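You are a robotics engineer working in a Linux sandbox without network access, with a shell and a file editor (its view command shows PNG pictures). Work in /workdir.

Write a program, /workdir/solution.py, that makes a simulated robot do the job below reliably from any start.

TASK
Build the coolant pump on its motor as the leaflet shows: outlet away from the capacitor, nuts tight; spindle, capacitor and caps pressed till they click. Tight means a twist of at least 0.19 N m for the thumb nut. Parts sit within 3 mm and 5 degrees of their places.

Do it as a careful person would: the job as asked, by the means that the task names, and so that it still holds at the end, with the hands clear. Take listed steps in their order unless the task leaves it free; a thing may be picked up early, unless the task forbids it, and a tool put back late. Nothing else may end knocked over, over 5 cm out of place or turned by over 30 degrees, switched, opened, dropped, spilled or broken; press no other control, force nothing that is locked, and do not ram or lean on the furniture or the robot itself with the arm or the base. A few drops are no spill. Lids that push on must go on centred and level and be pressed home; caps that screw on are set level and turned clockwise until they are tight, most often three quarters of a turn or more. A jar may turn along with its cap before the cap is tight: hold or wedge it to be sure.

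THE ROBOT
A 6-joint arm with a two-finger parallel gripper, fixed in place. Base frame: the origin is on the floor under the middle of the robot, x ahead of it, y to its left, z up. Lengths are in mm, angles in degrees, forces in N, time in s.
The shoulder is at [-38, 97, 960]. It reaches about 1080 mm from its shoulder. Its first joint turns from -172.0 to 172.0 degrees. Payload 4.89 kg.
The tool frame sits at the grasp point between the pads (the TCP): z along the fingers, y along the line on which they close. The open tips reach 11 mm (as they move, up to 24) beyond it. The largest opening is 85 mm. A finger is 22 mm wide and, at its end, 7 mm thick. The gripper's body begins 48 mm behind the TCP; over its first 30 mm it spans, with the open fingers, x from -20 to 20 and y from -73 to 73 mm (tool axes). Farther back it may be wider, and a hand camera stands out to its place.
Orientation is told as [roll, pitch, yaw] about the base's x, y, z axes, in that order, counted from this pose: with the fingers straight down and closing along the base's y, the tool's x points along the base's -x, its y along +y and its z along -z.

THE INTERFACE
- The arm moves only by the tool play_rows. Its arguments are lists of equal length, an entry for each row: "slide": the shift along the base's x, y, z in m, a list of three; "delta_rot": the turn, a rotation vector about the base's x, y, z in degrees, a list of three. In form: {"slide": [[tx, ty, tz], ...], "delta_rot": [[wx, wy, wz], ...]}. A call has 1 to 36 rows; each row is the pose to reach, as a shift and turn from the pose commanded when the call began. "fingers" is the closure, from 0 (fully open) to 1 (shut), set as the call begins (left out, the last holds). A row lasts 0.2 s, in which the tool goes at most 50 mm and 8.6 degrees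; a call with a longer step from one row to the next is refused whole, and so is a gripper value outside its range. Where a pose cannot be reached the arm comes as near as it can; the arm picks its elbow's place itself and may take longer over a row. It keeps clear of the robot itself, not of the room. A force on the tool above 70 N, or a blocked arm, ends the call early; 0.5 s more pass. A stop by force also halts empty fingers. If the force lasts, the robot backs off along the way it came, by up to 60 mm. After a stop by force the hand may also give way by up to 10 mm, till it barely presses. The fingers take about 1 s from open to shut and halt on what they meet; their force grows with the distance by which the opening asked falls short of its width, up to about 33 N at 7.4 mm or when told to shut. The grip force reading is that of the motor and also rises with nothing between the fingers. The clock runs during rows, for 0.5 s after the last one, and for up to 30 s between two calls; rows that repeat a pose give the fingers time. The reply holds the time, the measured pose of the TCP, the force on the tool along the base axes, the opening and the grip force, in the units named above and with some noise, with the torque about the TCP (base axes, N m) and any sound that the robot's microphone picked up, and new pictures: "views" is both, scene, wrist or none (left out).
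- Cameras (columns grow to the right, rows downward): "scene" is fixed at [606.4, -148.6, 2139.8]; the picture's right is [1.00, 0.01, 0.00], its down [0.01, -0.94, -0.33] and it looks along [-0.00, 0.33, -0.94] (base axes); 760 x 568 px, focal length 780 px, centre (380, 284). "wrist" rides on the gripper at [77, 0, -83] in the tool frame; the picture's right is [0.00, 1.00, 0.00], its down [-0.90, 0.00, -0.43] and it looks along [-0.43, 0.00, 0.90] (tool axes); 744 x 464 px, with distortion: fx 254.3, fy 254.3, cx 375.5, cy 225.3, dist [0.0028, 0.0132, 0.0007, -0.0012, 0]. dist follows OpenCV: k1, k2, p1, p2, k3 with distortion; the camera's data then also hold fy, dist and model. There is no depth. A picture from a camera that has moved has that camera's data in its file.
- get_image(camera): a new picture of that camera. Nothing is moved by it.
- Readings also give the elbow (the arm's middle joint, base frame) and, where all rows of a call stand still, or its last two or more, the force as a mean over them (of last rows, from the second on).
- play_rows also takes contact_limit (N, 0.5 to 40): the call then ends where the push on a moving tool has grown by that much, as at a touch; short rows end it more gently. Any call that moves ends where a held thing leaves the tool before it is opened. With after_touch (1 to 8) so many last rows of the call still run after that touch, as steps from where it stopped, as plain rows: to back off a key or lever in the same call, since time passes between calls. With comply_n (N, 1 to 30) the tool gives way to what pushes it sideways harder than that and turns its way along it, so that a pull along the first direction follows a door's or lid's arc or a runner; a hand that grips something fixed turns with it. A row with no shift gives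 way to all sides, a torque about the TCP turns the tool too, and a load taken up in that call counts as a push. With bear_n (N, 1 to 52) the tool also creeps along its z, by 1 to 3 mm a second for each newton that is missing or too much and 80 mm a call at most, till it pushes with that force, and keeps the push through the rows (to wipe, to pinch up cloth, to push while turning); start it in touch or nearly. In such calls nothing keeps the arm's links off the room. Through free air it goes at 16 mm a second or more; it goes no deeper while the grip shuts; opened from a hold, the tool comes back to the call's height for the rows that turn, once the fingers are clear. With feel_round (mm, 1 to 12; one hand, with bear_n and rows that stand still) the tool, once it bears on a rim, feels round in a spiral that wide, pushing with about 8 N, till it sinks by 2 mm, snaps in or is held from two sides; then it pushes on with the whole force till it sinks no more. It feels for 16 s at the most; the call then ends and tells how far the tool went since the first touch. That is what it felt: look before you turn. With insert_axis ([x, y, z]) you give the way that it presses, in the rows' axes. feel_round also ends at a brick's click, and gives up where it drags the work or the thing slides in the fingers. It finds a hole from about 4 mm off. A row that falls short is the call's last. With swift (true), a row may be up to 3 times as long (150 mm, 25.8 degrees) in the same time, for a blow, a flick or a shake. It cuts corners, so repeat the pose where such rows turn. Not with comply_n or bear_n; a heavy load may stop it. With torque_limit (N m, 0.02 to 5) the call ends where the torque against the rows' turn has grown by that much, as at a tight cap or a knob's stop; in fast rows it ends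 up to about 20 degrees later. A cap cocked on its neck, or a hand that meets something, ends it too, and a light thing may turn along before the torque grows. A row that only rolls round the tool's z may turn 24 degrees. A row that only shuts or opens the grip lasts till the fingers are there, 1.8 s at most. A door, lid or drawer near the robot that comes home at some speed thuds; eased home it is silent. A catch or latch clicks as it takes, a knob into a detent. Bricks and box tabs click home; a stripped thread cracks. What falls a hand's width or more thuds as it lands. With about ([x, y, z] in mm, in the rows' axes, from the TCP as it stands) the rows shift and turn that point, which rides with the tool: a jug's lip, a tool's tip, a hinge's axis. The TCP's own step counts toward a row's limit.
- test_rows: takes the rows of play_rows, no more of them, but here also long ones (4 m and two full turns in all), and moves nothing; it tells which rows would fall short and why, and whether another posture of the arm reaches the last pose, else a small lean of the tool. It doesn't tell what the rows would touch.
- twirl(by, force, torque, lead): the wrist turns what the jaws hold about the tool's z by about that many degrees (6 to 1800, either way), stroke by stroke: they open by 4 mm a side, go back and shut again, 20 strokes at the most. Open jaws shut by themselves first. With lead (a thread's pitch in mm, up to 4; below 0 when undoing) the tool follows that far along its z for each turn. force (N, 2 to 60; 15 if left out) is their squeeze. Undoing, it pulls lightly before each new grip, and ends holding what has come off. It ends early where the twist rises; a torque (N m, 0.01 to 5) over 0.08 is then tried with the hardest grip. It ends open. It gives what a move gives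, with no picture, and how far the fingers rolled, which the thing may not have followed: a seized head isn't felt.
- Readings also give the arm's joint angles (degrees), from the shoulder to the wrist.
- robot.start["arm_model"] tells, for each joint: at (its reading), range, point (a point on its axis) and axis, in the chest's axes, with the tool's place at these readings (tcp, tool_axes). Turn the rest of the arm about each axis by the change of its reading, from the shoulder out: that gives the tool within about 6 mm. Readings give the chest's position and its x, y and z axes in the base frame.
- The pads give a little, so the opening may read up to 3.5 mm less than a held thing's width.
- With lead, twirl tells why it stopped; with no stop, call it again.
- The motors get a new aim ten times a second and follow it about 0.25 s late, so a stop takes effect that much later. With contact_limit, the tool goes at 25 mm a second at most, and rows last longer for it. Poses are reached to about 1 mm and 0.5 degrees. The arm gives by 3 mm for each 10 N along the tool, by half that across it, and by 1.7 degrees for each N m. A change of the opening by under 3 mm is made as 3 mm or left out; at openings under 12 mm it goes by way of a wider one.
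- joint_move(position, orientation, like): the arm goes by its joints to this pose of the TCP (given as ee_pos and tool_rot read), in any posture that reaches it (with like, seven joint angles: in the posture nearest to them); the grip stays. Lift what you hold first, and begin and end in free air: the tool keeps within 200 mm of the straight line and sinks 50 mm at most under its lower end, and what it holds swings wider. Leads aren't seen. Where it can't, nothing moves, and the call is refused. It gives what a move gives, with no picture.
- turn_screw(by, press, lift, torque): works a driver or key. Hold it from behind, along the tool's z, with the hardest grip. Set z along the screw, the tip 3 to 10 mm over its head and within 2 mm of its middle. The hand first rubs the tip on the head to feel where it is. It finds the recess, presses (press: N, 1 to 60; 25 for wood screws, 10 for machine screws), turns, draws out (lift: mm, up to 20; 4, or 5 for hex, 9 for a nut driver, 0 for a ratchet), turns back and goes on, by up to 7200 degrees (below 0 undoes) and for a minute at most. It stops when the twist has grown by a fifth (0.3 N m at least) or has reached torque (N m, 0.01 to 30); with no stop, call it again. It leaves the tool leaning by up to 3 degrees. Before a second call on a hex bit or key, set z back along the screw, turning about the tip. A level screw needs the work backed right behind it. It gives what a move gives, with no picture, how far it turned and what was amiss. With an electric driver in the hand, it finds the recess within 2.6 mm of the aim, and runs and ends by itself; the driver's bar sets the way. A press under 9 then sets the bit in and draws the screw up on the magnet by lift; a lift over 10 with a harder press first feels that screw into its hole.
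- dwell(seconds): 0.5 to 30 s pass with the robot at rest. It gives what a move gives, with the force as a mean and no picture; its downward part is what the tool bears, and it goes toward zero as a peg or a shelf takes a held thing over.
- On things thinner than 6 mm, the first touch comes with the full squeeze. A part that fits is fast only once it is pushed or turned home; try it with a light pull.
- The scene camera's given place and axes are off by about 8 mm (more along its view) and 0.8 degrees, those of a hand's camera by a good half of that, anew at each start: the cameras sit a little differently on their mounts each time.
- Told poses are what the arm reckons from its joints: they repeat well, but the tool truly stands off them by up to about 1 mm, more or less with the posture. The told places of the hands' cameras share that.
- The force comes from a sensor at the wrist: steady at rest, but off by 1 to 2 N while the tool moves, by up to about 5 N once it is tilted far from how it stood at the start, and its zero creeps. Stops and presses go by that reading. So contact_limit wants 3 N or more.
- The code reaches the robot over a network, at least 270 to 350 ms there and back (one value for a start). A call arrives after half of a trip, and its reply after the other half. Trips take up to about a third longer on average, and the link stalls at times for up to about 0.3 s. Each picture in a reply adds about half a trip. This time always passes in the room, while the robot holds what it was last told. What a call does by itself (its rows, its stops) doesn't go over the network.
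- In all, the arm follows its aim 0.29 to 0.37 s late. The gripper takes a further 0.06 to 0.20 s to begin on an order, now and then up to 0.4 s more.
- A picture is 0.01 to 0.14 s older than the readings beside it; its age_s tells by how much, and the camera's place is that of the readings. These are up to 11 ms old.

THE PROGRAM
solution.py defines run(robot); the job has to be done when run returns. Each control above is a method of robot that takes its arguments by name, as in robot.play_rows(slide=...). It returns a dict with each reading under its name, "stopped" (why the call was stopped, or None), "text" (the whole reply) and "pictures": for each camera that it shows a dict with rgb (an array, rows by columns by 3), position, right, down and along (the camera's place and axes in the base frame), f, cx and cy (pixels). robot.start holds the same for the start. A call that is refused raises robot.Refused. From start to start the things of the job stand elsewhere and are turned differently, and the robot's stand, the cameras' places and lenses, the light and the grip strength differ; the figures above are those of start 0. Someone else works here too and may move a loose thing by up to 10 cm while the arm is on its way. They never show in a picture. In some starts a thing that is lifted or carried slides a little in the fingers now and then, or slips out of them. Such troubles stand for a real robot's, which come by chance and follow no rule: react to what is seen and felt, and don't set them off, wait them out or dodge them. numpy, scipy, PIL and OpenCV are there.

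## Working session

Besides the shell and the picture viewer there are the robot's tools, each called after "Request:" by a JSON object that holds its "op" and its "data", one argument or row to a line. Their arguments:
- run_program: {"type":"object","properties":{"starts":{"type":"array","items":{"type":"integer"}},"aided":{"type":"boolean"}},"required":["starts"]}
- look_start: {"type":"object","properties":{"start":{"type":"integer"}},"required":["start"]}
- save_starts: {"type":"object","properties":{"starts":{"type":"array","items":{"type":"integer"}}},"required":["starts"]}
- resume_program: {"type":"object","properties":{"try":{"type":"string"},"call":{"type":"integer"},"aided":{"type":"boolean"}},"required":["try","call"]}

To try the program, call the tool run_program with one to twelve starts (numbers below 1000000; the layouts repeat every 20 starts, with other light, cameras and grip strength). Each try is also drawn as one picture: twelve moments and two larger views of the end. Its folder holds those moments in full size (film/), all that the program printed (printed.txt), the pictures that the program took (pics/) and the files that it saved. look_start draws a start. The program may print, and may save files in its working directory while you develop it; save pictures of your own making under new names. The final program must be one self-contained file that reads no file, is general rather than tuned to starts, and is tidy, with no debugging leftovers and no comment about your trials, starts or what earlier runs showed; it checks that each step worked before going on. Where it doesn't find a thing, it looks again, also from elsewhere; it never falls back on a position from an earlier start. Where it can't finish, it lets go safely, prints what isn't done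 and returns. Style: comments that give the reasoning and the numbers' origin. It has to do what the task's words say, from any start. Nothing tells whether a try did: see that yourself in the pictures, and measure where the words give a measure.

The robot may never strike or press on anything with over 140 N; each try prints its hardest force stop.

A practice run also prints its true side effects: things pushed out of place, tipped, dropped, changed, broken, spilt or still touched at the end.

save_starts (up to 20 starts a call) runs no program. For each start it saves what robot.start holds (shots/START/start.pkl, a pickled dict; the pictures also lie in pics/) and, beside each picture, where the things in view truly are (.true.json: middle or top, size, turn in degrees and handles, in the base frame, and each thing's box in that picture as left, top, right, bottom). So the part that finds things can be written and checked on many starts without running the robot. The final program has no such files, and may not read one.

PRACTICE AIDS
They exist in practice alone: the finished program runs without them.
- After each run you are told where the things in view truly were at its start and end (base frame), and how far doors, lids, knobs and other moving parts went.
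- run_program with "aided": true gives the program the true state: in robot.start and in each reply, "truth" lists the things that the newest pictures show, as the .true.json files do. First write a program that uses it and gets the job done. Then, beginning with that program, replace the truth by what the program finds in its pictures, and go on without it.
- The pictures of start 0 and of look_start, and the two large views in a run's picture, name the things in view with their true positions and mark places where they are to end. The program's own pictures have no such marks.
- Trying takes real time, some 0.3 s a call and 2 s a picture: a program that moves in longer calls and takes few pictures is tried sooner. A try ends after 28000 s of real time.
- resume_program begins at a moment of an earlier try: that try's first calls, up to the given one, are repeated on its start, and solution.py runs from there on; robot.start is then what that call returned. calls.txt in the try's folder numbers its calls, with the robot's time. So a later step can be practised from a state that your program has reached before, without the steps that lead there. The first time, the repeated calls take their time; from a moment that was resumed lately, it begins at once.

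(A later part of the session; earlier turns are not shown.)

Request:
{"op": "run_program", "data": {
  "starts": [64,65,66,67],
  "aided": true
}}

```text
start 64: the program ran to its end; ended at 6717 s after 1283 calls; force stops 0; side effects: none; picture: runs/031_start64/film.png
truly, at the start (base frame, mm): pump motor middle [442.0, 442.0, 816.0], turned 60.0 degrees; magnet can middle [206.0, 433.0, 760.0], turned -154.0 degrees; thrust washer middle [249.0, 488.0, 761.0], turned -49.0 degrees; magnet impeller middle [282.0, 816.0, 758.0], turned -38.0 degrees; thrust washer middle [210.0, 533.0, 761.0], turned -49.0 degrees; casing seal middle [282.0, 656.0, 762.0], turned -49.0 degrees; pump casing middle [758.0, 258.0, 784.0], turned 98.0 degrees; ceramic spindle middle [294.0, 527.0, 782.0], turned -49.0 degrees; thumb nut middle [369.0, 316.0, 747.0], turned -12.0 degrees; thumb nut middle [361.0, 246.0, 747.0], turned 151.0 degrees; thumb nut middle [530.0, 59.0, 747.0], turned 7.0 degrees; thumb nut middle [411.0, 168.0, 747.0], turned 40.0 degrees; port cap middle [557.0, 345.0, 748.0], turned -94.0 degrees; port cap middle [424.0, 228.0, 748.0], turned -143.0 degrees; motor capacitor middle [368.0, 702.0, 752.0], turned 83.0 degrees; parts board middle [620.0, 206.0, 748.0], turned -49.0 degrees
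truly, at the end (base frame, mm): pump motor middle [442.0, 442.0, 816.0], turned 60.0 degrees; magnet can middle [451.0, 457.0, 834.0], turned -103.0 degrees; thrust washer middle [210.0, 533.0, 761.0], turned -49.0 degrees; casing seal middle [282.0, 656.0, 762.0], turned -49.0 degrees; pump casing middle [758.0, 258.0, 784.0], turned 98.0 degrees; ceramic spindle middle [38.0, 652.0, 744.0], turned -90.0 degrees; thumb nut middle [369.0, 316.0, 747.0], turned -12.0 degrees; thumb nut middle [361.0, 246.0, 747.0], turned 151.0 degrees; thumb nut middle [530.0, 59.0, 747.0], turned 7.0 degrees; thumb nut middle [411.0, 168.0, 747.0], turned 40.0 degrees; port cap middle [557.0, 345.0, 748.0], turned -94.0 degrees; port cap middle [424.0, 228.0, 748.0], turned -143.0 degrees; motor capacitor middle [368.0, 702.0, 752.0], turned 83.0 degrees; parts board middle [266.0, 582.0, 761.0], turned -49.0 degrees
magnet can: the part slipped out of the fingers
spindle: the part slipped out of the fingers
spindle: the fingers did not close on the spindle
spindle: the spindle could not be set upright
spindle: there is no room for the hand at the pump
spindle: there is no room for the hand at the pump
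spindle: the fingers did not close on the spindle
spindle: there is no room for the hand at the pump
spindle: the fingers did not close on the spindle
spindle: there is no room for the hand at the pump
spindle: there is no room for the hand at the pump
step 1 FAILED
all done
t 6717.3 real 5746 in calls 3504 pics 791

start 65: the program ran to its end; ended at 5848 s after 1144 calls; force stops 0; side effects: none; picture: runs/031_start65/film.png
truly, at the start (base frame, mm): pump motor middle [433.0, 307.0, 816.0], turned 46.0 degrees; magnet can middle [113.0, 450.0, 763.0], turned -180.0 degrees; thrust washer middle [273.0, 383.0, 761.0], turned -50.0 degrees; magnet impeller middle [351.0, 661.0, 758.0], turned -62.0 degrees; thrust washer middle [235.0, 429.0, 761.0], turned -50.0 degrees; casing seal middle [310.0, 550.0, 762.0], turned -50.0 degrees; pump casing middle [725.0, 231.0, 787.0], turned -165.0 degrees; ceramic spindle middle [319.0, 422.0, 782.0], turned -50.0 degrees; thumb nut middle [654.0, -53.0, 747.0], turned 141.0 degrees; thumb nut middle [554.0, 497.0, 747.0], turned -77.0 degrees; thumb nut middle [777.0, 128.0, 757.0], turned 31.0 degrees; thumb nut middle [593.0, 378.0, 747.0], turned 100.0 degrees; port cap middle [705.0, 14.0, 754.0], turned -11.0 degrees; port cap middle [489.0, 185.0, 748.0], turned 114.0 degrees; motor capacitor middle [482.0, 523.0, 752.0], turned 150.0 degrees; parts board middle [292.0, 477.0, 761.0], turned -50.0 degrees
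truly, at the end (base frame, mm): pump motor middle [433.0, 307.0, 816.0], turned 46.0 degrees; magnet can middle [445.0, 320.0, 834.0], turned -80.0 degrees; thrust washer middle [273.0, 383.0, 761.0], turned -50.0 degrees; magnet impeller middle [351.0, 661.0, 758.0], turned -62.0 degrees; thrust washer middle [235.0, 429.0, 761.0], turned -50.0 degrees; casing seal middle [310.0, 550.0, 762.0], turned -50.0 degrees; pump casing middle [725.0, 231.0, 787.0], turned -165.0 degrees; ceramic spindle middle [118.0, 593.0, 744.0], turned -97.0 degrees; thumb nut middle [654.0, -53.0, 747.0], turned 141.0 degrees; thumb nut middle [554.0, 497.0, 747.0], turned -77.0 degrees; thumb nut middle [777.0, 128.0, 757.0], turned 31.0 degrees; thumb nut middle [593.0, 378.0, 747.0], turned 100.0 degrees; port cap middle [705.0, 14.0, 754.0], turned -11.0 degrees; port cap middle [489.0, 185.0, 748.0], turned 114.0 degrees; motor capacitor middle [482.0, 523.0, 752.0], turned 150.0 degrees; parts board middle [292.0, 477.0, 761.0], turned -50.0 degrees
magnet can: the magnet can has slid in the fingers
magnet can: the part slipped out of the fingers
spindle: the part slipped out of the fingers
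spindle: the fingers did not close on the spindle
spindle: the spindle could not be set upright
spindle: the spindle could not be set upright
spindle: the spindle could not be set upright
spindle: there is no room for the hand at the pump
spindle: the fingers did not close on the spindle
spindle: the fingers did not close on the spindle
spindle: the fingers did not close on the spindle
spindle: there is no room for the hand at the pump
step 1 FAILED
all done
t 5847.4 real 4925 in calls 3065 pics 671

start 66: the program ran to its end; ended at 4876 s after 1134 calls; force stops 0; side effects: none; picture: runs/031_start66/film.png
truly, at the start (base frame, mm): pump motor middle [621.0, 487.0, 816.0], turned 50.0 degrees; magnet can middle [235.0, 544.0, 760.0], turned -36.0 degrees; thrust washer middle [391.0, 519.0, 761.0], turned -33.0 degrees; magnet impeller middle [520.0, 393.0, 758.0], turned 36.0 degrees; thrust washer middle [341.0, 551.0, 761.0], turned -33.0 degrees; casing seal middle [375.0, 689.0, 762.0], turned -33.0 degrees; pump casing middle [829.0, 307.0, 787.0], turned -67.0 degrees; ceramic spindle middle [423.0, 569.0, 782.0], turned -33.0 degrees; thumb nut middle [581.0, 219.0, 747.0], turned 127.0 degrees; thumb nut middle [791.0, 69.0, 747.0], turned 126.0 degrees; thumb nut middle [764.0, 455.0, 747.0], turned -92.0 degrees; thumb nut middle [753.0, 132.0, 757.0], turned 101.0 degrees; port cap middle [698.0, 388.0, 748.0], turned 14.0 degrees; port cap middle [636.0, 229.0, 754.0], turned -149.0 degrees; motor capacitor middle [497.0, 624.0, 762.0], turned -48.0 degrees; parts board middle [771.0, 276.0, 748.0], turned -45.0 degrees
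truly, at the end (base frame, mm): pump motor middle [621.0, 487.0, 816.0], turned 50.0 degrees; magnet can middle [632.0, 501.0, 834.0], turned -147.0 degrees; thrust washer middle [391.0, 519.0, 761.0], turned -33.0 degrees; magnet impeller middle [520.0, 393.0, 758.0], turned 36.0 degrees; thrust washer middle [341.0, 551.0, 761.0], turned -33.0 degrees; casing seal middle [375.0, 689.0, 762.0], turned -33.0 degrees; pump casing middle [829.0, 307.0, 787.0], turned -67.0 degrees; ceramic spindle middle [571.0, 336.0, 744.0], turned -60.0 degrees; thumb nut middle [581.0, 219.0, 747.0], turned 127.0 degrees; thumb nut middle [791.0, 69.0, 747.0], turned 126.0 degrees; thumb nut middle [764.0, 455.0, 747.0], turned -92.0 degrees; thumb nut middle [753.0, 132.0, 757.0], turned 101.0 degrees; port cap middle [698.0, 388.0, 748.0], turned 14.0 degrees; port cap middle [636.0, 229.0, 754.0], turned -149.0 degrees; motor capacitor middle [497.0, 624.0, 762.0], turned -48.0 degrees; parts board middle [771.0, 276.0, 748.0], turned -45.0 degrees
magnet can: the part slipped out of the fingers
magnet can: the fingers did not close on the magnet can
spindle: the part slipped out of the fingers
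spindle: the fingers did not close on the spindle
spindle: the spindle could not be set upright
spindle: the spindle could not be set upright
spindle: the spindle could not be set upright
spindle: the spindle could not be set upright
spindle: the spindle could not be set upright
spindle: the spindle could not be set upright
spindle: the spindle could not be set upright
spindle: the spindle could not be set upright
step 1 FAILED
all done
t 4876.2 real 3764 in calls 2724 pics 425

start 67: the program ran to its end; ended at 3745 s after 1105 calls; force stops 0; side effects: none; picture: runs/031_start67/film.png
truly, at the start (base frame, mm): pump motor middle [524.0, 559.0, 816.0], turned -46.0 degrees; magnet can middle [222.0, 686.0, 770.0], turned 123.0 degrees; thrust washer middle [327.0, 609.0, 761.0], turned -49.0 degrees; magnet impeller middle [647.0, 617.0, 758.0], turned -18.0 degrees; thrust washer middle [287.0, 654.0, 761.0], turned -49.0 degrees; casing seal middle [360.0, 777.0, 762.0], turned -49.0 degrees; pump casing middle [722.0, 464.0, 787.0], turned -127.0 degrees; ceramic spindle middle [372.0, 648.0, 782.0], turned -49.0 degrees; thumb nut middle [869.0, 264.0, 747.0], turned 108.0 degrees; thumb nut middle [385.0, 529.0, 747.0], turned 136.0 degrees; thumb nut middle [690.0, 316.0, 757.0], turned 82.0 degrees; thumb nut middle [364.0, 442.0, 747.0], turned -42.0 degrees; port cap middle [440.0, 382.0, 748.0], turned -86.0 degrees; port cap middle [520.0, 361.0, 748.0], turned 48.0 degrees; motor capacitor middle [193.0, 763.0, 752.0], turned -166.0 degrees
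truly, at the end (base frame, mm): pump motor middle [524.0, 559.0, 816.0], turned -46.0 degrees; pump casing middle [550.0, 533.0, 887.0], turned -46.0 degrees; thumb nut middle [869.0, 264.0, 747.0], turned 108.0 degrees; thumb nut middle [385.0, 529.0, 747.0], turned 136.0 degrees; thumb nut middle [690.0, 316.0, 757.0], turned 82.0 degrees; thumb nut middle [364.0, 442.0, 747.0], turned -42.0 degrees; port cap middle [440.0, 382.0, 748.0], turned -86.0 degrees; port cap middle [520.0, 361.0, 748.0], turned 48.0 degrees; motor capacitor middle [193.0, 763.0, 752.0], turned -166.0 degrees; leaflet middle [772.0, 738.0, 873.0], turned -47.0 degrees; parts board middle [344.0, 703.0, 761.0], turned -49.0 degrees; parts board middle [751.0, 348.0, 748.0], turned -29.0 degrees
magnet can: the part slipped out of the fingers
spindle: the part slipped out of the fingers
thrust washer: the part slipped out of the fingers
impeller: the part slipped out of the fingers
impeller: the impeller has slid in the fingers
seal: the part slipped out of the fingers
casing: the part slipped out of the fingers
step 6 FAILED
all done
t 3744.6 real 7562 in calls 6941 pics 352
```

```bash
cd /workdir; grep -v "pump d\|tour" runs/031_start66/log.txt | cut -c1-190 | sed -n 1,75p
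```

```text
[16 75] pump views
[16 75] survey  washer(391, 518)  washer(341, 551) spindle(423, 569) seal(375, 689) mething(510, 1033)? casing(822, 323) net can(235, 544) mething(1157, 415)? ort cap(698, 388) mpeller(519, 
[16 75] recovered [('gnet can', 235.0, 544.0, 760.0, 0)]
[20 124] inspect magnet can -> magnet can at [235.  544.2 759.7] err [ 0.   0.2 -0.3] lean 0/0 sh 0.54 ev 522
[26 145] hold d [-0.3  0.   0. ] 0 sh 0.53 -0.01 w 58.10 at [235.3 544.9 804. ] err [ 0.3  0.9 -0. ] lean 0/0
[26 145] picked tilt -0.00 slant 0.00 width 58.10
[26 145] DROP carry [454.4 520.7 885.1] from goal [-177.8   19.6   40.7]
[29 152] TROUBLE Trouble('the part slipped out of the fingers')
[38 184] survey  washer(391, 518)  washer(340, 551) spindle(423, 569) seal(375, 688) mething(521, 1040)? casing(822, 323) net can(482, 510) pacitor(1122, 423)? ort cap(698, 388) mpeller(520,
[38 184] recovered [('gnet can', 235.0, 544.0, 804.0, 0), ('gnet can', 482.0, 510.0, 763.0, 69)]
[40 222] locate [-0.5 -2.7 -3.3] 0.55 0.09 0.00
[44 241] inspect magnet can -> magnet can at [482.6 510.3 763.8] err [0.6 0.3 0.8] lean 69/69 sh 0.67 ev 558
[52 279] hold d [-0.  -0.   0.4] 0 sh 0.50 0.01 w 58.10 at [480.8 502.2 807.1] err [-0.2  0.2  0.1] lean 69/69
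[52 279] picked tilt 1.40 slant 70.00 width 58.10
[59 309] set down tilt 58.00 at [466.  440.  763.3] err [ -0.    1.  -50.7] lean 13/13
[63 332] inspect magnet can -> magnet can at [465.  447.8 760. ] err [0.  0.8 0. ] lean 0/0 sh 0.58 ev 612
[71 362] TROUBLE Trouble('the fingers did not close on the magnet can')
[82 401] survey  washer(391, 518)  washer(340, 550) spindle(423, 569) seal(375, 688) mething(517, 1044)? casing(822, 323) net can(425, 393) umb nut(623, 973) pacitor(1120, 422)? ort cap(698,
[82 401] recovered [('gnet can', 465.0, 447.0, 760.0, 0), ('gnet can', 425.0, 394.0, 760.0, 0)]
[86 451] inspect magnet can -> magnet can at [425.1 394.1 759.9] err [ 0.1  0.1 -0.1] lean 0/0 sh 0.57 ev 593
[93 477] hold d [-0.3  0.   0.1] 0 sh 0.52 0.00 w 57.70 at [424.7 394.  805.1] err [-0.3  0.   0.1] lean 0/0
[93 477] picked tilt -0.00 slant 0.00 width 57.70
[94 492] hold d [-0.3  0.   0. ] 0 sh 0.52 -0.00 w 57.70 at [632.2 500.7 933.3] err [0.2 0.7 0.3] lean 0/0
[96 498] hold d [-0.4  0.   0.1] 0 sh 0.53 0.00 w 57.70 at [632.4 501.2 873.9] err [ 0.4  0.2 -0.1] lean 0/0
[98 503] lower False 98.77 [-0.1 -0.1 -0.6] off [-0.2  0.1] False
[99 507] lower False 73.57 [-0.3 -0.2  2. ] off [-0.2  0.1] False
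[103 516] locate [-0.2  0.7 -0.3] 0.97 0.53 0.98
[103 516] == state 1 call 103 real 446
[107 533] inspect spindle -> spindle at [423.1 569.5 782.1] err [0.1 0.5 0.1] lean 0/0 sh 0.55 ev 75
[114 559] hold d [-0.2  0.   0. ] 0 sh 0.43 0.05 w 5.90 at [423.  569.5 827.1] err [ 0.   0.5 -0.9] lean 0/0
[114 559] picked tilt -0.00 slant 0.00 width 5.90
[115 574] hold d [-0.3  0.1  0. ] 0 sh 0.34 0.27 w 5.90 at [631.8 501.6 941.1] err [-0.2  0.6  0.1] lean 0/0
[115 574] DROP hover [632.2 501.1 853.6] from goal [ 0.   0.  29.8]
[118 578] TROUBLE Trouble('the part slipped out of the fingers')
[128 613] survey  washer(391, 518)  washer(340, 550) seal(375, 688) mething(525, 1058)? casing(822, 323) mething(1162, 410)? mpeller(520, 393) ort cap(697, 388) ort cap(636, 229) pacitor(497
[128 613] recovered [(' spindle', 632.0, 501.0, 941.0, 0), (' spindle', 628.0, 496.0, 844.0, 47)]
[130 651] locate [-0.5 -3.9  0.1] 0.79 0.27 0.28
[134 669] inspect spindle -> None
[140 726] inspect spindle -> spindle at [628.8 496.5 843.9] err [ 0.8  0.5 -0.1] lean 46/47 sh 0.74 ev 174
[146 771] hold d [ 0.  -0.1  0. ] 0 sh 0.64 0.02 w 5.90 at [628.6 496.5 888.3] err [0.6 0.5 0.3] lean 47/47
[146 771] picked tilt 23.60 slant 70.00 width 5.90
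[152 801] set down tilt -23.00 at [571.  335.  744.6] err [  1.    1.  -49.4] lean 93/94
[156 823] inspect spindle -> spindle at [569.9 335.  744.5] err [-0.1 -0.   0.5] lean 93/93 sh 0.73 ev 183
[165 859] TROUBLE Trouble('the fingers did not close on the spindle')
[174 892] survey  washer(391, 518)  washer(341, 551) seal(375, 688) mething(833, 317)? mething(518, 999)? ort cap(697, 388) mpeller(519, 393) pacitor(877, 249)? ort cap(636, 229) pacitor(497
[174 892] recovered [(' spindle', 570.0, 335.0, 744.0, 93)]
[178 943] inspect spindle -> spindle at [570.1 334.8 744.4] err [ 0.1 -0.2  0.4] lean 93/93 sh 0.71 ev 172
[186 978] hold d [-0.5  0.1  0.1] 0 sh 0.58 0.02 w 5.90 at [569.9 335.6 789.3] err [-0.1  0.6  0.3] lean 93/93
[186 978] picked tilt -8.00 slant 85.00 width 5.90
[192 994] set down tilt -8.00 at [571.  335.  744.5] err [  0.    0.  -49.5] lean 93/93
[196 1016] inspect spindle -> spindle at [570.6 334.9 744.5] err [-0.4 -0.1  0.5] lean 93/93 sh 0.68 ev 158
[204 1051] hold d [-0.4  0.1  0.1] 0 sh 0.56 0.07 w 5.90 at [570.2 335.9 788.9] err [ 0.2  0.9 -0.1] lean 93/93
[204 1051] picked tilt -8.00 slant 85.00 width 5.90
[210 1066] set down tilt -8.00 at [571.  335.  744.6] err [  1.    0.  -50.4] lean 93/93
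[214 1089] inspect spindle -> spindle at [570.2 335.3 744.4] err [0.2 0.3 0.4] lean 93/93 sh 0.72 ev 177
[224 1127] hold d [-0.2  0.   0. ] 0 sh 0.54 0.05 w 5.90 at [570.1 335.4 788.6] err [ 0.1  0.4 -0.4] lean 93/93
[224 1127] picked tilt -8.00 slant 85.00 width 5.90
[230 1143] set down tilt -8.00 at [571.  335.  744.4] err [  0.    0.  -50.6] lean 93/93
[234 1166] inspect spindle -> spindle at [571.2 335.  744.5] err [0.2 0.  0.5] lean 93/93 sh 0.71 ev 173
[243 1203] hold d [-0.5  0.   0. ] 0 sh 0.54 0.05 w 5.90 at [571.4 335.  788.7] err [ 0.4  0.  -0.3] lean 93/93
[243 1203] picked tilt -8.00 slant 85.00 width 5.90
[249 1218] set down tilt -8.00 at [571.  335.  744.6] err [  0.    0.  -50.4] lean 93/93
[253 1241] inspect spindle -> spindle at [570.8 334.4 744.4] err [-0.2  0.4  0.4] lean 93/93 sh 0.68 ev 158
[261 1276] hold d [-0.2  0.1  0. ] 0 sh 0.50 0.05 w 5.90 at [570.9 333.9 788.4] err [-0.1 -0.1 -0.6] lean 93/93
[261 1276] picked tilt -8.00 slant 85.00 width 5.90
[267 1291] set down tilt -8.00 at [571.  335.  744.4] err [  0.    0.  -50.6] lean 93/93
[271 1314] inspect spindle -> spindle at [570.8 334.9 744.4] err [-0.2 -0.1  0.4] lean 93/93 sh 0.69 ev 164
[279 1350] hold d [-0.4  0.   0.1] 0 sh 0.55 0.03 w 5.90 at [571.1 334.7 788.6] err [ 0.1  0.7 -0.4] lean 93/93
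[279 1350] picked tilt -8.00 slant 85.00 width 5.90
[285 1365] set down tilt -8.00 at [571.  335.  744.5] err [ -0.    1.  -50.5] lean 93/93
[285 1365] TROUBLE Trouble('the spindle could not be set upright')
[294 1398] survey  washer(391, 518)  washer(341, 551) seal(375, 689) mething(832, 317)? mething(516, 999)? ort cap(697, 388) mpeller(519, 393) pacitor(881, 247)? ort cap(636, 229) pacitor(49
[294 1398] recovered [(' spindle', 571.0, 335.0, 744.0, 93), (' spindle', 571.0, 334.0, 795.0, 93)]
[298 1449] inspect spindle -> spindle at [570.6 335.1 744.5] err [-0.4  0.1  0.5] lean 93/93 sh 0.74 ev 187
[307 1484] hold d [0.2 0.1 0. ] 0 sh 0.54 0.05 w 5.90 at [569.9 334.8 788.9] err [-0.1 -0.2 -0.1] lean 93/93
```

```bash
cd /workdir && grep -v "pump d\|tour\|survey \|recovered" runs/031_start64/log.txt | cut -c1-150 | sed -n 22,85p; echo; grep -v "pump d\|tour\|survey " runs/031_start67/log.txt | cut -c1-150 | grep -n "" | sed -n '/state 5/,$p' | head -70
```

```text
[99 446] hold d [0. 0. 0.] 0 sh 0.29 0.03 w 6.00 at [295.3 527.7 826.7] err [ 1.3  0.7 -0.3] lean 0/0
[99 446] picked tilt 0.00 slant 0.00 width 6.00
[99 446] DROP near [422.7 470.2 915. ] from goal [-29.5  13.5  91.4]
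[102 452] TROUBLE Trouble('the part slipped out of the fingers')
[115 525] locate [-0.2  0.7 -0.9] 0.86 0.25 0.00
[119 542] inspect spindle -> spindle at [291.1 516.2 754.4] err [ 1.1  0.2 -0.6] lean 93/93 sh 0.61 ev 119
[129 587] hold d [0.2 0.1 0.1] 0 sh 0.45 0.06 w 6.00 at [290.9 516.4 798.6] err [ 0.9  0.4 -0.4] lean 93/93
[129 587] picked tilt 3.00 slant -90.00 width 6.00
[135 616] set down tilt 3.00 at [ 39.  653.  744.5] err [  0.    0.  -50.5] lean 93/93
[139 639] inspect spindle -> spindle at [ 39.6 654.8 744.4] err [ 0.6  0.8 -0.6] lean 93/93 sh 0.70 ev 171
[148 674] TROUBLE Trouble('the fingers did not close on the spindle')
[165 769] inspect spindle -> spindle at [ 39.9 655.4 744.4] err [0.9 1.4 0.4] lean 93/93 sh 0.70 ev 169
[173 805] hold d [ 0.2  0.1 -0. ] 0 sh 0.45 -0.00 w 6.00 at [ 39.9 655.4 788.5] err [ 0.9  0.4 -1.5] lean 93/87
[173 805] picked tilt 43.00 slant -50.00 width 6.00
[179 820] set down tilt 43.00 at [ 39.  653.  744.5] err [  1.    0.  -51.5] lean 93/87
[183 844] inspect spindle -> spindle at [ 40.  654.7 744.4] err [1.  0.7 0.4] lean 93/93 sh 0.69 ev 163
[192 882] hold d [ 0.2  0.1 -0. ] 0 sh 0.53 0.07 w 6.00 at [ 40.  654.1 788.7] err [ 1.   1.1 -1.3] lean 93/88
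[192 882] picked tilt 43.00 slant -50.00 width 6.00
[198 897] set down tilt 43.00 at [ 39.  653.  744.5] err [  2.    1.  -51.5] lean 93/88
[202 921] inspect spindle -> spindle at [ 38.5 653.  744.4] err [0.5 1.  0.4] lean 93/93 sh 0.68 ev 155
[210 957] hold d [0.3 0.1 0.1] 0 sh 0.44 0.07 w 6.00 at [ 38.2 652.6 788.7] err [ 1.2  0.6 -2.3] lean 93/86
[210 957] picked tilt 43.00 slant -50.00 width 6.00
[216 972] set down tilt 43.00 at [ 39.  653.  744.5] err [  1.    0.  -52.5] lean 93/86
[220 996] inspect spindle -> spindle at [ 39.6 653.1 744.4] err [0.6 1.1 0.4] lean 93/93 sh 0.69 ev 164
[230 1035] hold d [ 0.1  0.1 -0. ] 0 sh 0.53 -0.01 w 6.00 at [ 39.5 653.  788.8] err [ 1.5  1.  -1.2] lean 93/89
[230 1035] picked tilt 43.00 slant -50.00 width 6.00
[236 1050] set down tilt 43.00 at [ 39.  653.  744.4] err [ -0.    1.  -51.6] lean 93/89
[240 1074] inspect spindle -> spindle at [ 39.8 652.6 744.4] err [0.8 0.6 0.4] lean 93/93 sh 0.69 ev 161
[250 1112] hold d [0.4 0.1 0. ] 0 sh 0.45 -0.04 w 6.00 at [ 39.4 652.4 789.1] err [ 1.4  0.4 -0.9] lean 93/88
[250 1112] picked tilt 43.00 slant -50.00 width 6.00
[256 1128] set down tilt 43.00 at [ 39.  653.  744.4] err [  0.    1.  -51.6] lean 93/88
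[260 1152] inspect spindle -> spindle at [ 40.2 652.9 744.4] err [1.2 0.9 0.4] lean 93/93 sh 0.70 ev 167
[269 1188] hold d [ 0.  0. -0.] 0 sh 0.41 0.08 w 6.00 at [ 40.1 652.7 788.8] err [ 1.1  0.7 -2.2] lean 93/85
[269 1188] picked tilt 43.00 slant -50.00 width 6.00
[275 1204] set down tilt 43.00 at [ 39.  653.  744.5] err [  2.    1.  -52.5] lean 93/85
[275 1204] TROUBLE Trouble('the spindle could not be set upright')
[292 1300] inspect spindle -> spindle at [ 39.2 656.6 744.4] err [1.2 0.6 0.4] lean 93/93 sh 0.69 ev 164
[300 1336] hold d [0.2 0.1 0. ] 0 sh 0.45 0.03 w 6.00 at [ 39.1 656.6 788.9] err [ 1.1  0.6 -2.1] lean 93/87
[300 1336] picked tilt 43.00 slant -50.00 width 6.00
[306 1351] set down tilt 43.00 at [ 39.  653.  744.5] err [  1.    0.  -51.5] lean 93/87
[310 1375] inspect spindle -> spindle at [ 39.5 653.1 744.4] err [0.5 1.1 0.4] lean 93/93 sh 0.69 ev 163
[319 1413] hold d [ 0.1  0.1 -0. ] 0 sh 0.49 0.03 w 6.00 at [ 39.  653.5 788.8] err [ 1.   0.5 -2.2] lean 93/87
[319 1413] picked tilt 43.00 slant -50.00 width 6.00
[325 1429] set down tilt 43.00 at [ 39.  653.  744.5] err [  1.    0.  -51.5] lean 93/87
[329 1453] inspect spindle -> spindle at [ 38.6 653.  744.4] err [0.6 1.  0.4] lean 93/93 sh 0.70 ev 170
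[337 1487] hold d [-0.4 -0.1 -0. ] 0 sh 0.58 0.05 w 6.00 at [ 38.8 653.3 788.3] err [0.8 1.3 0.3] lean 93/93
[337 1487] picked tilt 53.00 slant -40.00 width 6.00
[337 1487] TROUBLE Trouble('there is no room for the hand at the pump')
[344 1506] set down tilt 53.00 at [ 39.  653.  744.5] err [  1.    0.  -50.5] lean 93/93
[357 1589] locate [-1.3 -3.6  1. ] 1.77 0.26 0.00
[361 1611] inspect spindle -> spindle at [ 39.  653.5 744.4] err [1.  0.5 0.4] lean 93/93 sh 0.68 ev 157
[371 1649] hold d [0.1 0.1 0. ] 0 sh 0.44 0.01 w 6.00 at [ 38.9 653.2 788.7] err [ 1.9  1.2 -2.3] lean 93/86
[371 1649] picked tilt 43.00 slant -50.00 width 6.00
[377 1664] set down tilt 43.00 at [ 39.  653.  744.5] err [  2.    1.  -52.5] lean 93/86
[381 1688] inspect spindle -> spindle at [ 38.5 653.2 744.4] err [0.5 1.2 0.4] lean 93/93 sh 0.70 ev 171
[390 1726] hold d [0.4 0.1 0. ] 0 sh 0.46 -0.01 w 6.00 at [ 38.1 652.6 788.9] err [ 1.1  0.6 -2.1] lean 93/87
[390 1726] picked tilt 43.00 slant -50.00 width 6.00
[396 1741] set down tilt 43.00 at [ 39.  653.  744.4] err [  1.    1.  -51.6] lean 93/87
[400 1765] inspect spindle -> spindle at [ 39.1 653.1 744.4] err [1.1 1.1 0.4] lean 93/93 sh 0.69 ev 162
[408 1799] hold d [-0.6  0.1 -0. ] 0 sh 0.60 0.06 w 6.00 at [ 39.4 652.4 789. ] err [ 1.4  0.4 -0. ] lean 93/93
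[408 1799] picked tilt 53.00 slant -40.00 width 6.00
[408 1799] TROUBLE Trouble('there is no room for the hand at the pump')
[415 1819] set down tilt 53.00 at [ 39.  653.  744.4] err [  1.    1.  -50.6] lean 93/93
[428 1902] locate [-0.7 -3.4  0.4] 1.33 0.34 0.00

91:[334 1701] == state 5 call 334 real 1527
92:[338 1722] inspect seal -> seal at [360.3 776.6 761.1] err [ 0.3 -0.4 -0.9] lean 0/0 sh 0.82 ev 407
93:[346 1751] hold d [0.  0.1 0. ] 0 sh 0.81 -0.02 w 5.80 at [360.2 776.4 806.3] err [ 0.2  0.4 -0.7] lean 0/1
94:[346 1751] picked tilt 0.00 slant 0.00 width 5.80
95:[347 1767] hold d [ 0.1  0.1 -0.1] 0 sh 0.77 -0.01 w 5.80 at [537.5 545.3 916.2] err [ 0.5 -0.7 -0.8] lean 0/1
96:[347 1767] DROP hover [537.1 545.5 899.7] from goal [-0.2 -0.  25. ]
97:[349 1771] TROUBLE Trouble('the part slipped out of the fingers')
98:[358 1802] recovered [('ing seal', 360.0, 776.0, 807.0, 1), ('ing seal', 537.0, 546.0, 917.0, 1), ('ing seal', 534.0, 549.0, 854.0, 6)]
99:[360 1832] locate [-0.1 -0.1 -1.4] 0.59 0.58 0.42
100:[360 1832] == state 6 call 360 real 1640
101:[363 1842] inspect casing -> casing at [723.1 463.4 786.9] err [ 1.1 -0.6 -0.1] lean 0/0 sh 0.66 ev 1235
102:[370 1871] hold d [ 0.2 -0.  -0. ] 0 sh 0.71 0.00 w 20.90 at [722.9 463.4 831. ] err [ 0.9 -0.6  0. ] lean 0/0
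103:[370 1871] picked tilt -0.00 slant 0.00 width 20.90
104:[370 1871] DROP rise [699.8 489.  839.4] from goal [162.8 -56.7 -54. ]
105:[373 1877] TROUBLE Trouble('the part slipped out of the fingers')
106:[381 1906] recovered [('p casing', 722.0, 464.0, 787.0, 0), ('p casing', 722.0, 464.0, 831.0, 0), ('p casing', 716.0, 499.0, 786.0, 7)]
107:[383 1940] locate [ 0.9 -0.8  1.6] 1.35 0.15 0.00
108:[386 1949] inspect casing -> casing at [716.9 498.8 785.7] err [ 0.9 -0.2 -0.3] lean 7/7 sh 0.66 ev 1269
109:[393 1978] hold d [-0.3  0.  -0.1] 0 sh 0.70 -0.00 w 20.50 at [716.8 498.9 830.2] err [ 0.8 -0.1  0.2] lean 7/7
110:[393 1978] picked tilt 7.31 slant 0.00 width 20.50
111:[394 1993] hold d [-0.3  0.  -0.1] 0 sh 0.70 -0.00 w 20.50 at [549.9 533.5 970.2] err [-0.1 -0.5  0.2] lean 0/0
112:[395 1995] hold d [-0.3  0.  -0.1] 0 sh 0.70 -0.00 w 20.50 at [548.8 533.2 939.9] err [ 0.8  0.2 -0.1] lean 0/0
113:[398 2004] lower False 143.76 [ 0.1 -0.4 -0.9] off [0.1 0.6] False
114:[399 2009] lower True 111.95 [ 0.8 -0.2  1.5] off [-0.1  0.8] False
115:[403 2018] locate [-1.5 -0.3  6.2] 2.93 0.65 0.88
116:[407 2036] press touch True 111.99
117:[408 2039] push True 22 111.69 [0.8 0.6 1.9] 0.00 False
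118:[410 2043] pressed 112.09
119:[411 2047] push True 34 111.09 [-0.4 -1.8  2.2] 0.00 False
120:[413 2050] pressed 111.39
121:[414 2053] push True 40 111.29 [-0.3 -2.1  3.4] 0.00 False
122:[416 2056] pressed 111.49
123:[417 2059] push True 40 111.19 [-1.1 -1.8  3.4] 0.00 False
124:[419 2063] pressed 111.50
125:[423 2072] locate [-1.5  0.2  5.4] 2.90 0.68 0.97
126:[427 2085] press touch True 111.49
127:[428 2089] push True 22 111.09 [ 0.3 -0.4  1.7] 0.00 False
128:[430 2093] pressed 111.31
129:[431 2097] push True 34 111.09 [ 0.3 -1.   3.1] 0.00 False
130:[433 2100] pressed 111.39
131:[434 2103] push True 40 111.19 [ 1.2 -1.3  3.7] 0.00 False
132:[436 2106] pressed 111.39
133:[437 2109] push True 40 111.20 [-1.2  0.2  3.4] 0.00 False
134:[439 2112] pressed 111.41
135:[443 2121] locate [-1.5  0.2  5.4] 2.91 0.68 0.97
136:[447 2135] press touch True 111.29
137:[448 2138] push True 22 111.19 [ 0.1 -0.6  1.6] 0.00 False
138:[450 2142] pressed 111.30
139:[451 2146] push True 34 111.19 [-0.5 -1.6  3.5] 0.00 False
140:[453 2149] pressed 111.29
141:[454 2152] push True 40 111.29 [-1.6 -2.2  3.3] 0.00 False
142:[456 2156] pressed 111.09
143:[457 2159] push True 40 111.09 [-0.9 -1.1  3.2] 0.00 False
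144:[459 2162] pressed 111.39
145:[463 2171] locate [-1.5  0.2  5.5] 2.80 0.69 0.97
146:[467 2184] press touch True 111.29
147:[468 2188] push True 22 111.09 [ 0.2 -0.2  2.2] 0.00 False
148:[470 2192] pressed 111.39
149:[471 2195] push True 34 111.39 [-0.8 -1.8  2.3] 0.00 False
150:[473 2199] pressed 111.19
151:[474 2202] push True 40 111.19 [-0.5  0.2  3.2] 0.00 False
152:[476 2205] pressed 111.30
153:[477 2208] push True 40 111.40 [-2.  -3.6  6.2] 0.00 False
154:[479 2212] pressed 111.50
155:[483 2221] locate [-1.4  0.1  5.6] 2.78 0.67 0.93
156:[487 2234] press touch True 111.29
157:[488 2238] push True 22 111.19 [0.4 0.  1.8] 0.00 False
158:[490 2241] pressed 111.29
159:[491 2245] push True 34 111.29 [-0.8 -2.1  3.3] 0.00 False
160:[493 2248] pressed 111.30
```

View /workdir/runs/031_start67/film.png

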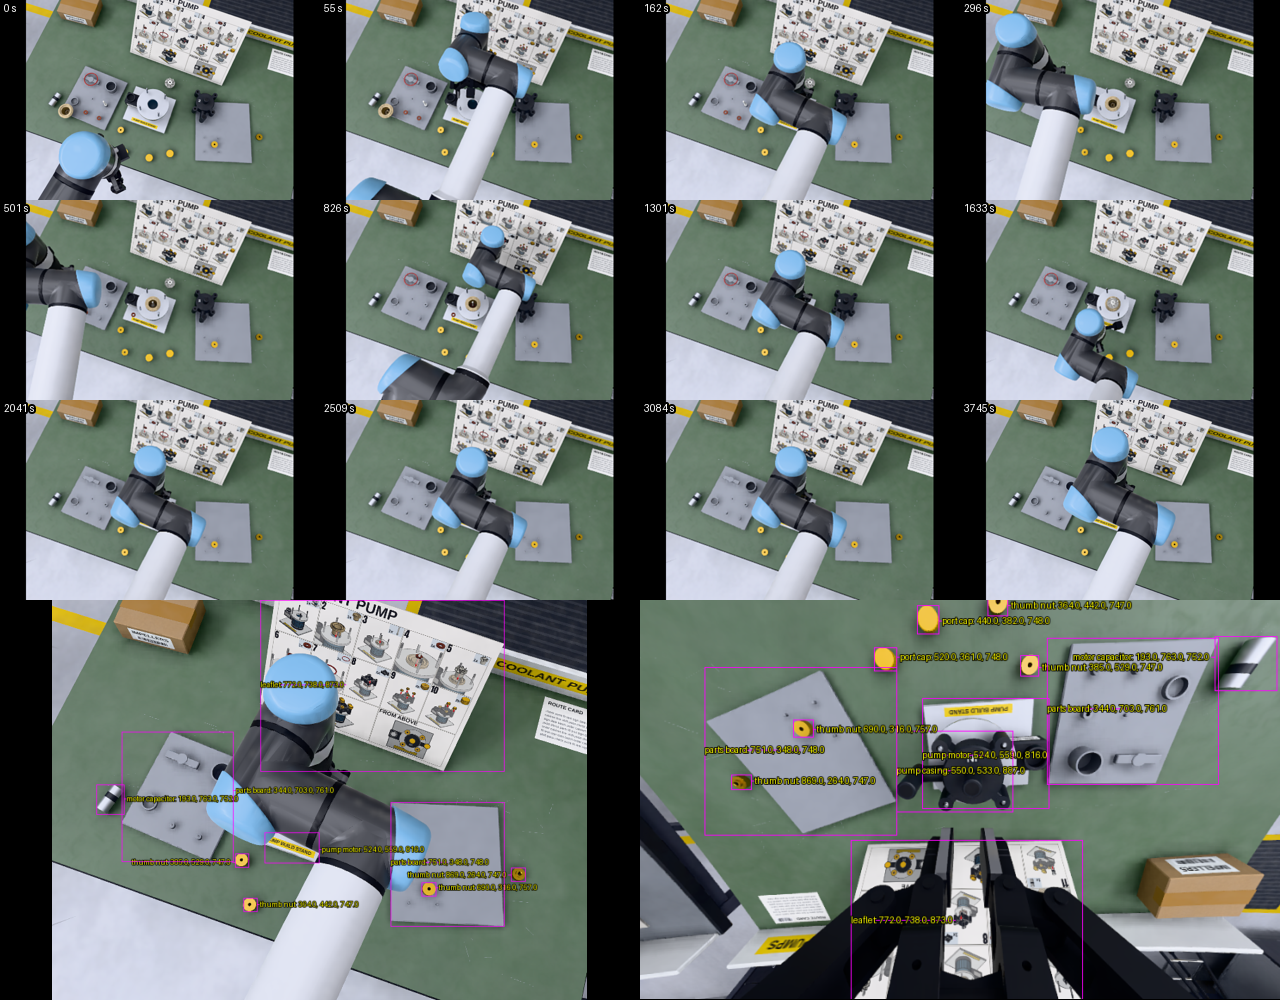

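```bash
cd /workdir && cat dev/tools.py | head -40; grep -h -A12 "inspect seal" runs/02[5-7]_start*/log.txt | grep "locate\|centred" | cut -c1-100 | head -30; grep -v "pump d\|tour\|survey " runs/031_start67/log.txt | cut -c1-150 | sed -n '/state 1/,/state 5/p' | grep -v "hold d"
```

```text
import sys,pickle; sys.path.insert(0,'/workdir')
from core import *
def crop(v,c,rad,size=380,models=(),gamma=1,label='',rgb=None):
    d=np.array(c)-v.eye; z=unit(d); x=v.camera[:3,0]; x=-unit(x-z*(z@x)); y=np.cross(z,x)
    k=rad/norm(d)/(size/2); g=(np.arange(size)-size/2)*k
    r=z+g[None,:,None]*x+g[:,None,None]*y
    uv=v.project(v.eye+r*100).astype('f4')
    im=cv2.remap(v.image if rgb is None else rgb,uv[...,0],uv[...,1],cv2.INTER_CUBIC)[:,:,::-1]
    im=(255*(np.clip(im,0,255)/255.)**gamma).astype('u1').copy()
    for solids,T in models:
        P,_=visible_edges(solids,T,v,1.5); W=apply(T,P)-v.eye
        for a,b in zip(W@x/(W@z)/k+size/2,W@y/(W@z)/k+size/2): cv2.circle(im,(int(round(a*8)),int(round(b*8))),8,(255,0,255),-1,cv2.LINE_AA,3)
    cv2.putText(im,str(label),(3,14),0,.45,(0,0,255),1); return im
def sheet(ims,name='/workdir/v/a.png',cols=4):
    ims=list(ims)
    while len(ims)%cols: ims.append(ims[0]*0)
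    cv2.imwrite(name,np.vstack([np.hstack(ims[i:i+cols]) for i in range(0,len(ims),cols)]))
def fitdims(make,dims,T,views,free,posefree=(0,1,2,5),reaches=(6,4,3,2,1.5,1.5,1.5),lens=None,pitch=1.5,verbose=True):
    """offline: fit dims + pose (+mount)"""
    dims=dict(dims)
    for reach in reaches:
        n=len(free)+len(posefree)+(6 if lens else 0); H=np.eye(n)*.05; g=np.zeros(n); tot=[]
        for v in views:
            def pts(dm):
                eye=apply(inverse(T),v.eye); base=make(dims); cur=make(dm); out=[]
                for s0,s1 in zip(base,cur):
                    for a,b in zip(s0.edges(eye,pitch),s1.edges(eye,pitch)): out.append(b if len(a[0])==len(b[0]) else a)
                return np.vstack([p for p,_ in out]),np.vstack([t for _,t in out])
            P,Tn=pts(dims); W=apply(T,P); keep=v.shows(W)&~hidden_by(make(dims),T,W,v.eye)
            if keep.sum()<5: continue
            uv=v.project(W[keep]); nr=unit(v.project(apply(T,P+.1*Tn)[keep])-uv)[:,::-1]*(1,-1)
            off,st=find_edges(v,uv,nr,reach); J=[];e=1e-3
            for k in free:
                J.append(((v.project(apply(T,pts({**dims,k:dims[k]+e})[0][keep]))-uv)*nr).sum(1)/e)
            def D(k):
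                x=np.zeros(6);x[k]=e; return shift(*x[:3])@turn(x[3:])
            for k in posefree: J.append(((v.project(apply(T@D(k),P[keep]))-uv)*nr).sum(1)/e)
            if lens:
                for k in range(6): J.append(((lens.pixels(apply(inverse(v.camera@D(k)),W[keep]))-uv)*nr).sum(1)/e)
            J=np.array(J).T; w=st/(1+(off/(reach*.4))**2); H+=J.T@(J*w[:,None]); g+=J.T@(w*off); tot.append((np.average(np.abs(off),weights=w+1e-9).round(2),(st*np.exp(-off**2/2)).mean().round(2)))
[132 485] locate [ 0.3 -1.1  1.7] 0.77 (0.40 0.17) 0.88
[137 511] locate [-1.4  0.1  1.1] 1.42 (0.56 50.71) 0.96
[134 490] locate [-0.  -0.4 -0.9] 0.76 (0.57 39.59) 0.91
[144 562] locate [-0.4  0.6  1. ] 0.98 (0.60 58.50) 1.00
[162 607] locate [ 0.3 -0.1 -0.4] 0.64 (0.59 49.15) 0.91
[148 582] locate [-1.5 -0.4  1.3] 1.38 (0.66 86.08) 0.96
[152 553] locate [-0.7 -0.8  0. ] 2.82 0.65 0.98
[150 539] locate [0.1 0.2 0.2] 2.45 0.60 0.94
[155 552] locate [ 0.7 -0.2  1.7] 1.82 0.67 0.98
[152 574] locate [-0.5 -1.   0.7] 2.73 0.66 0.96
[169 632] locate [0.4 2.5 0.8] 3.50 0.70 0.96
[180 666] centred
[155 566] locate [ 0.  -0.1  0.4] 0.80 0.67 1.00
[155 557] locate [ 0.2  0.2 -0.6] 0.95 0.65 0.98
[154 565] locate [ 0.1  0.4 -1. ] 1.57 0.81 0.96
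[200 788] locate [-0.2  0.2  0.6] 1.75 0.61 1.00
[151 557] locate [-1.3  0.3  2. ] 1.00 0.69 0.98
[154 576] locate [-0.2 -0.7 -1. ] 1.28 0.71 0.98
[158 628] locate [-0.2  0.  -2.6] 0.52 0.59 0.00
[215 913] locate [ 0.3 -0.3 -2.2] 1.09 0.49 0.09
[150 570] locate [ 0.1 -0.   0.6] 1.82 0.63 0.98
[42 240] == state 1 call 42 real 216
[46 257] inspect spindle -> spindle at [372.5 648.  782. ] err [0.5 0.  0. ] lean 0/0 sh 0.48 ev 42
[53 280] DROP rise [372.6 648.3 780.6] from goal [-164.1  102.7  -43.1]
[56 286] TROUBLE Trouble('the part slipped out of the fingers')
[67 324] recovered [(' spindle', 372.0, 648.0, 782.0, 0)]
[71 371] inspect spindle -> spindle at [372.2 648.3 782. ] err [0.2 0.3 0. ] lean 0/0 sh 0.49 ev 47
[78 397] picked tilt -0.00 slant 0.00 width 6.10
[82 421] lower False 77.23 [ 0.3 -0.1  7.5] off [ 0.2 -0.1] True
[83 423] lower False 77.23 [-0.6 -1.  11.5] off [ 0.2 -0. ] True
[87 433] locate [-0.   0.3  0. ] 0.70 0.67 0.83
[87 433] == state 2 call 87 real 360
[91 453] inspect thrust washer -> thrust washer at [327.5 608.9 761.2] err [ 0.5 -0.1  0.2] lean 0/0 sh 0.75 ev 116
[99 480] picked tilt 0.00 slant 0.00 width 17.30
[99 480] DROP near [484.6 561.5 915. ] from goal [-52.4  15.8  40.4]
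[102 486] TROUBLE Trouble('the part slipped out of the fingers')
[111 518] recovered [('t washer', 327.0, 609.0, 806.0, 0), ('t washer', 287.0, 654.0, 761.0, 0), ('t washer', 456.0, 563.0, 753.0, 180)]
[113 556] locate [ 0.   0.2 -3.2] 0.22 0.77 0.00
[117 576] inspect thrust washer -> None
[121 601] inspect thrust washer -> thrust washer at [288.1 654.2 761.2] err [1.1 0.2 0.2] lean 0/0 sh 0.75 ev 120
[127 617] picked tilt 0.00 slant 0.00 width 17.30
[132 643] lower False 129.41 [ 0.3 -0.1  0.6] off [-0.1  0.2] False
[133 646] lower False 116.11 [0.1 0.  0.1] off [-0.1  0.4] False
[137 655] locate [-0.1 -0.1  2.8] 0.39 0.54 0.86
[137 655] == state 3 call 137 real 545
[141 674] inspect impeller -> impeller at [647.5 616.6 758.4] err [ 0.5 -0.4  0.4] lean 0/0 sh 0.82 ev 209
[148 711] picked tilt -0.00 slant 0.00 width 42.10
[148 711] DROP carry [592.3 581.4 915.1] from goal [55.4 35.8 40.4]
[151 717] TROUBLE Trouble('the part slipped out of the fingers')
[160 749] recovered [('impeller', 647.0, 617.0, 803.0, 0), ('impeller', 657.0, 657.0, 759.0, 75)]
[162 787] locate [1.2 0.4 9.9] 1.10 0.39 0.36
[166 806] inspect impeller -> impeller at [657.3 656.  759.4] err [ 0.3 -1.   0.4] lean 76/75 sh 0.69 ev 187
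[172 832] picked tilt 4.39 slant 80.00 width 41.80
[178 868] set down tilt -10.00 at [432.  463.  760.8] err [  0.    0.  -49.2] lean 89/89
[182 888] inspect impeller -> impeller at [434.2 465.2 759.2] err [0.2 0.2 0.2] lean 72/75 sh 0.68 ev 182
[190 933] TROUBLE Trouble('the impeller has slid in the fingers')
[197 959] set down tilt 46.81 at [432.  463.  758.6] err [  1.    0.  -49.4] lean 75/74
[205 995] recovered [('impeller', 435.0, 465.0, 803.0, 74), ('impeller', 431.0, 463.0, 808.0, 74), ('impeller', 431.0, 463.0, 759.0, 75)]
[209 1045] inspect impeller -> impeller at [431.5 463.1 758.9] err [ 0.5  0.1 -0.1] lean 76/75 sh 0.65 ev 166
[216 1086] picked tilt 45.55 slant -30.00 width 42.10
[223 1118] set down tilt -30.00 at [432.  463.  758.3] err [  0.    0.  -49.7] lean 1/1
[227 1140] inspect impeller -> None
[239 1251] inspect impeller -> impeller at [513.2 414.9 758.2] err [ 0.2 -0.1  0.2] lean 0/0 sh 0.80 ev 196
[245 1282] picked tilt -0.00 slant 0.00 width 42.10
[250 1306] lower False 127.09 [-0.2 -0.3  4.9] off [-0.2 -0.3] False
[251 1311] lower False 93.49 [-0.7 -1.1 17.7] off [-0.2  0.9] False
[255 1321] locate [-0.6  0.5  4. ] 1.02 0.81 1.00
[259 1335] press touch True 93.33
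[260 1339] push False 22 89.43 [-2.9 -2.3 20. ] 11.20 False
[262 1343] pressed 89.63
[266 1352] locate [-0.4  0.3  0.2] 0.67 0.80 1.00
[266 1352] == state 4 call 266 real 1205
[270 1372] inspect thrust washer -> None
[274 1397] inspect thrust washer -> None
[289 1498] pump views
[292 1519] inspect thrust washer -> thrust washer at [456.8 562.8 752.9] err [ 0.8 -0.2 -0.1] lean 0/180 sh 0.86 ev 131
[302 1562] picked tilt 40.00 slant 40.00 width 17.30
[310 1602] set down tilt 40.00 at [432.  463.  741.5] err [  0.    0.  -51.5] lean 0/180
[315 1633] inspect thrust washer -> thrust washer at [431.7 463.2 741.4] err [0.7 0.2 0.4] lean 0/180 sh 0.73 ev 113
[324 1668] picked tilt -0.00 slant 0.00 width 18.00
[329 1690] lower False 128.40 [-0.  -0.3  0. ] off [0.4 0.1] False
[330 1692] lower False 125.60 [-0.1 -0.3  2.8] off [0.1 0.6] False
[334 1701] locate [ 0.3 -0.1  0.7] 0.47 0.70 0.96
[334 1701] == state 5 call 334 real 1527
```

```bash
cd /workdir && for d in runs/02[5-9]_start* runs/030_start*; do grep -H -B2 -A2 "set down" $d/log.txt 2>/dev/null | grep -B4 "inspect spindle" | grep "picked\|set down\|inspect spindle" | cut -c6-175; done | head -50; grep -h "picked tilt" -A6 runs/031_start6[456]/log.txt | grep -B3 "no room" | grep picked | sort | uniq -c | head; sed -n 145,150p runs/031_start64/calls.txt | cut -c1-300
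```

```text
030_start56/log.txt-[222 1056] picked tilt -2.16 slant 80.00 width 6.10
030_start56/log.txt:[230 1085] set down tilt -20.00 at [156. 761. 748.] err [ -0.   0. -70.] lean 100/97
030_start56/log.txt-[234 1108] inspect spindle -> spindle at [157.2 759.6 745.6] err [ 0.2 -0.4  0.6] lean 95/93 sh 0.79 ev 157
030_start56/log.txt-[242 1138] picked tilt -24.99 slant 70.00 width 5.50
030_start56/log.txt:[249 1164] set down tilt 58.00 at [156.  761.  768.3] err [  2.    0.  -70.7] lean 12/10
030_start56/log.txt-[253 1186] inspect spindle -> spindle at [133.2 759.8 744.7] err [ 8.2  0.8 -0.3] lean 91/93 sh 0.70 ev 105
030_start56/log.txt-[261 1219] picked tilt 55.80 slant -35.00 width 6.10
030_start56/log.txt:[269 1251] set down tilt -35.00 at [156.  761.  768.3] err [  0.    0.  -78.7] lean 0/2
030_start56/log.txt-[273 1273] inspect spindle -> spindle at [135.4 760.5 745.8] err [14.4  0.5  0.8] lean 92/93 sh 0.60 ev 13
030_start57/log.txt-[106 498] picked tilt -2.00 slant -95.00 width 5.90
030_start57/log.txt:[112 516] set down tilt -5.00 at [340.  434.  745.4] err [ -0.    0.  -69.6] lean 90/90
030_start57/log.txt-[116 539] inspect spindle -> spindle at [340.4 435.1 744.2] err [-0.6  0.1  0.2] lean 93/93 sh 0.79 ev 162
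030_start57/log.txt-[123 573] picked tilt -2.09 slant -95.00 width 5.90
030_start57/log.txt:[129 590] set down tilt -5.00 at [340.  434.  745.4] err [  0.    0.  -69.6] lean 90/90
030_start57/log.txt-[133 613] inspect spindle -> spindle at [338.7 434.  745.9] err [-1.3  0.   1.9] lean 96/93 sh 0.79 ev 159
030_start57/log.txt-[166 784] picked tilt 10.95 slant 105.00 width 5.90
030_start57/log.txt:[172 801] set down tilt 15.00 at [340.  434.  745.5] err [  1.    0.  -69.5] lean 90/89
030_start57/log.txt-[176 822] inspect spindle -> spindle at [339.6 434.2 743.9] err [-0.4  0.2 -0.1] lean 93/93 sh 0.79 ev 163
030_start57/log.txt-[185 857] picked tilt 12.22 slant 105.00 width 5.90
030_start57/log.txt:[192 884] set down tilt 15.00 at [610.  434.  745.4] err [ -1.    1.  -70.6] lean 90/90
030_start57/log.txt-[196 905] inspect spindle -> spindle at [610.4 433.7 745.2] err [-0.6  0.7  1.2] lean 93/93 sh 0.79 ev 165
      1 [1131 5810] picked tilt 53.00 slant -40.00 width 6.00
      1 [1270 6681] picked tilt 53.00 slant -40.00 width 6.00
      1 [337 1487] picked tilt 53.00 slant -40.00 width 6.00
      1 [408 1799] picked tilt 53.00 slant -40.00 width 6.00
      1 [588 2693] picked tilt 53.00 slant -40.00 width 6.00
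      1 [663 3110] picked tilt 53.00 slant -40.00 width 6.00
      1 [966 4869] picked tilt 53.00 slant -40.00 width 6.00
145 667.5 s play_rows
146 669.5 s play_rows
147 671.0 s play_rows
148 674.0 s play_rows
149 675.8 s play_rows
150 678.9 s play_rows
```

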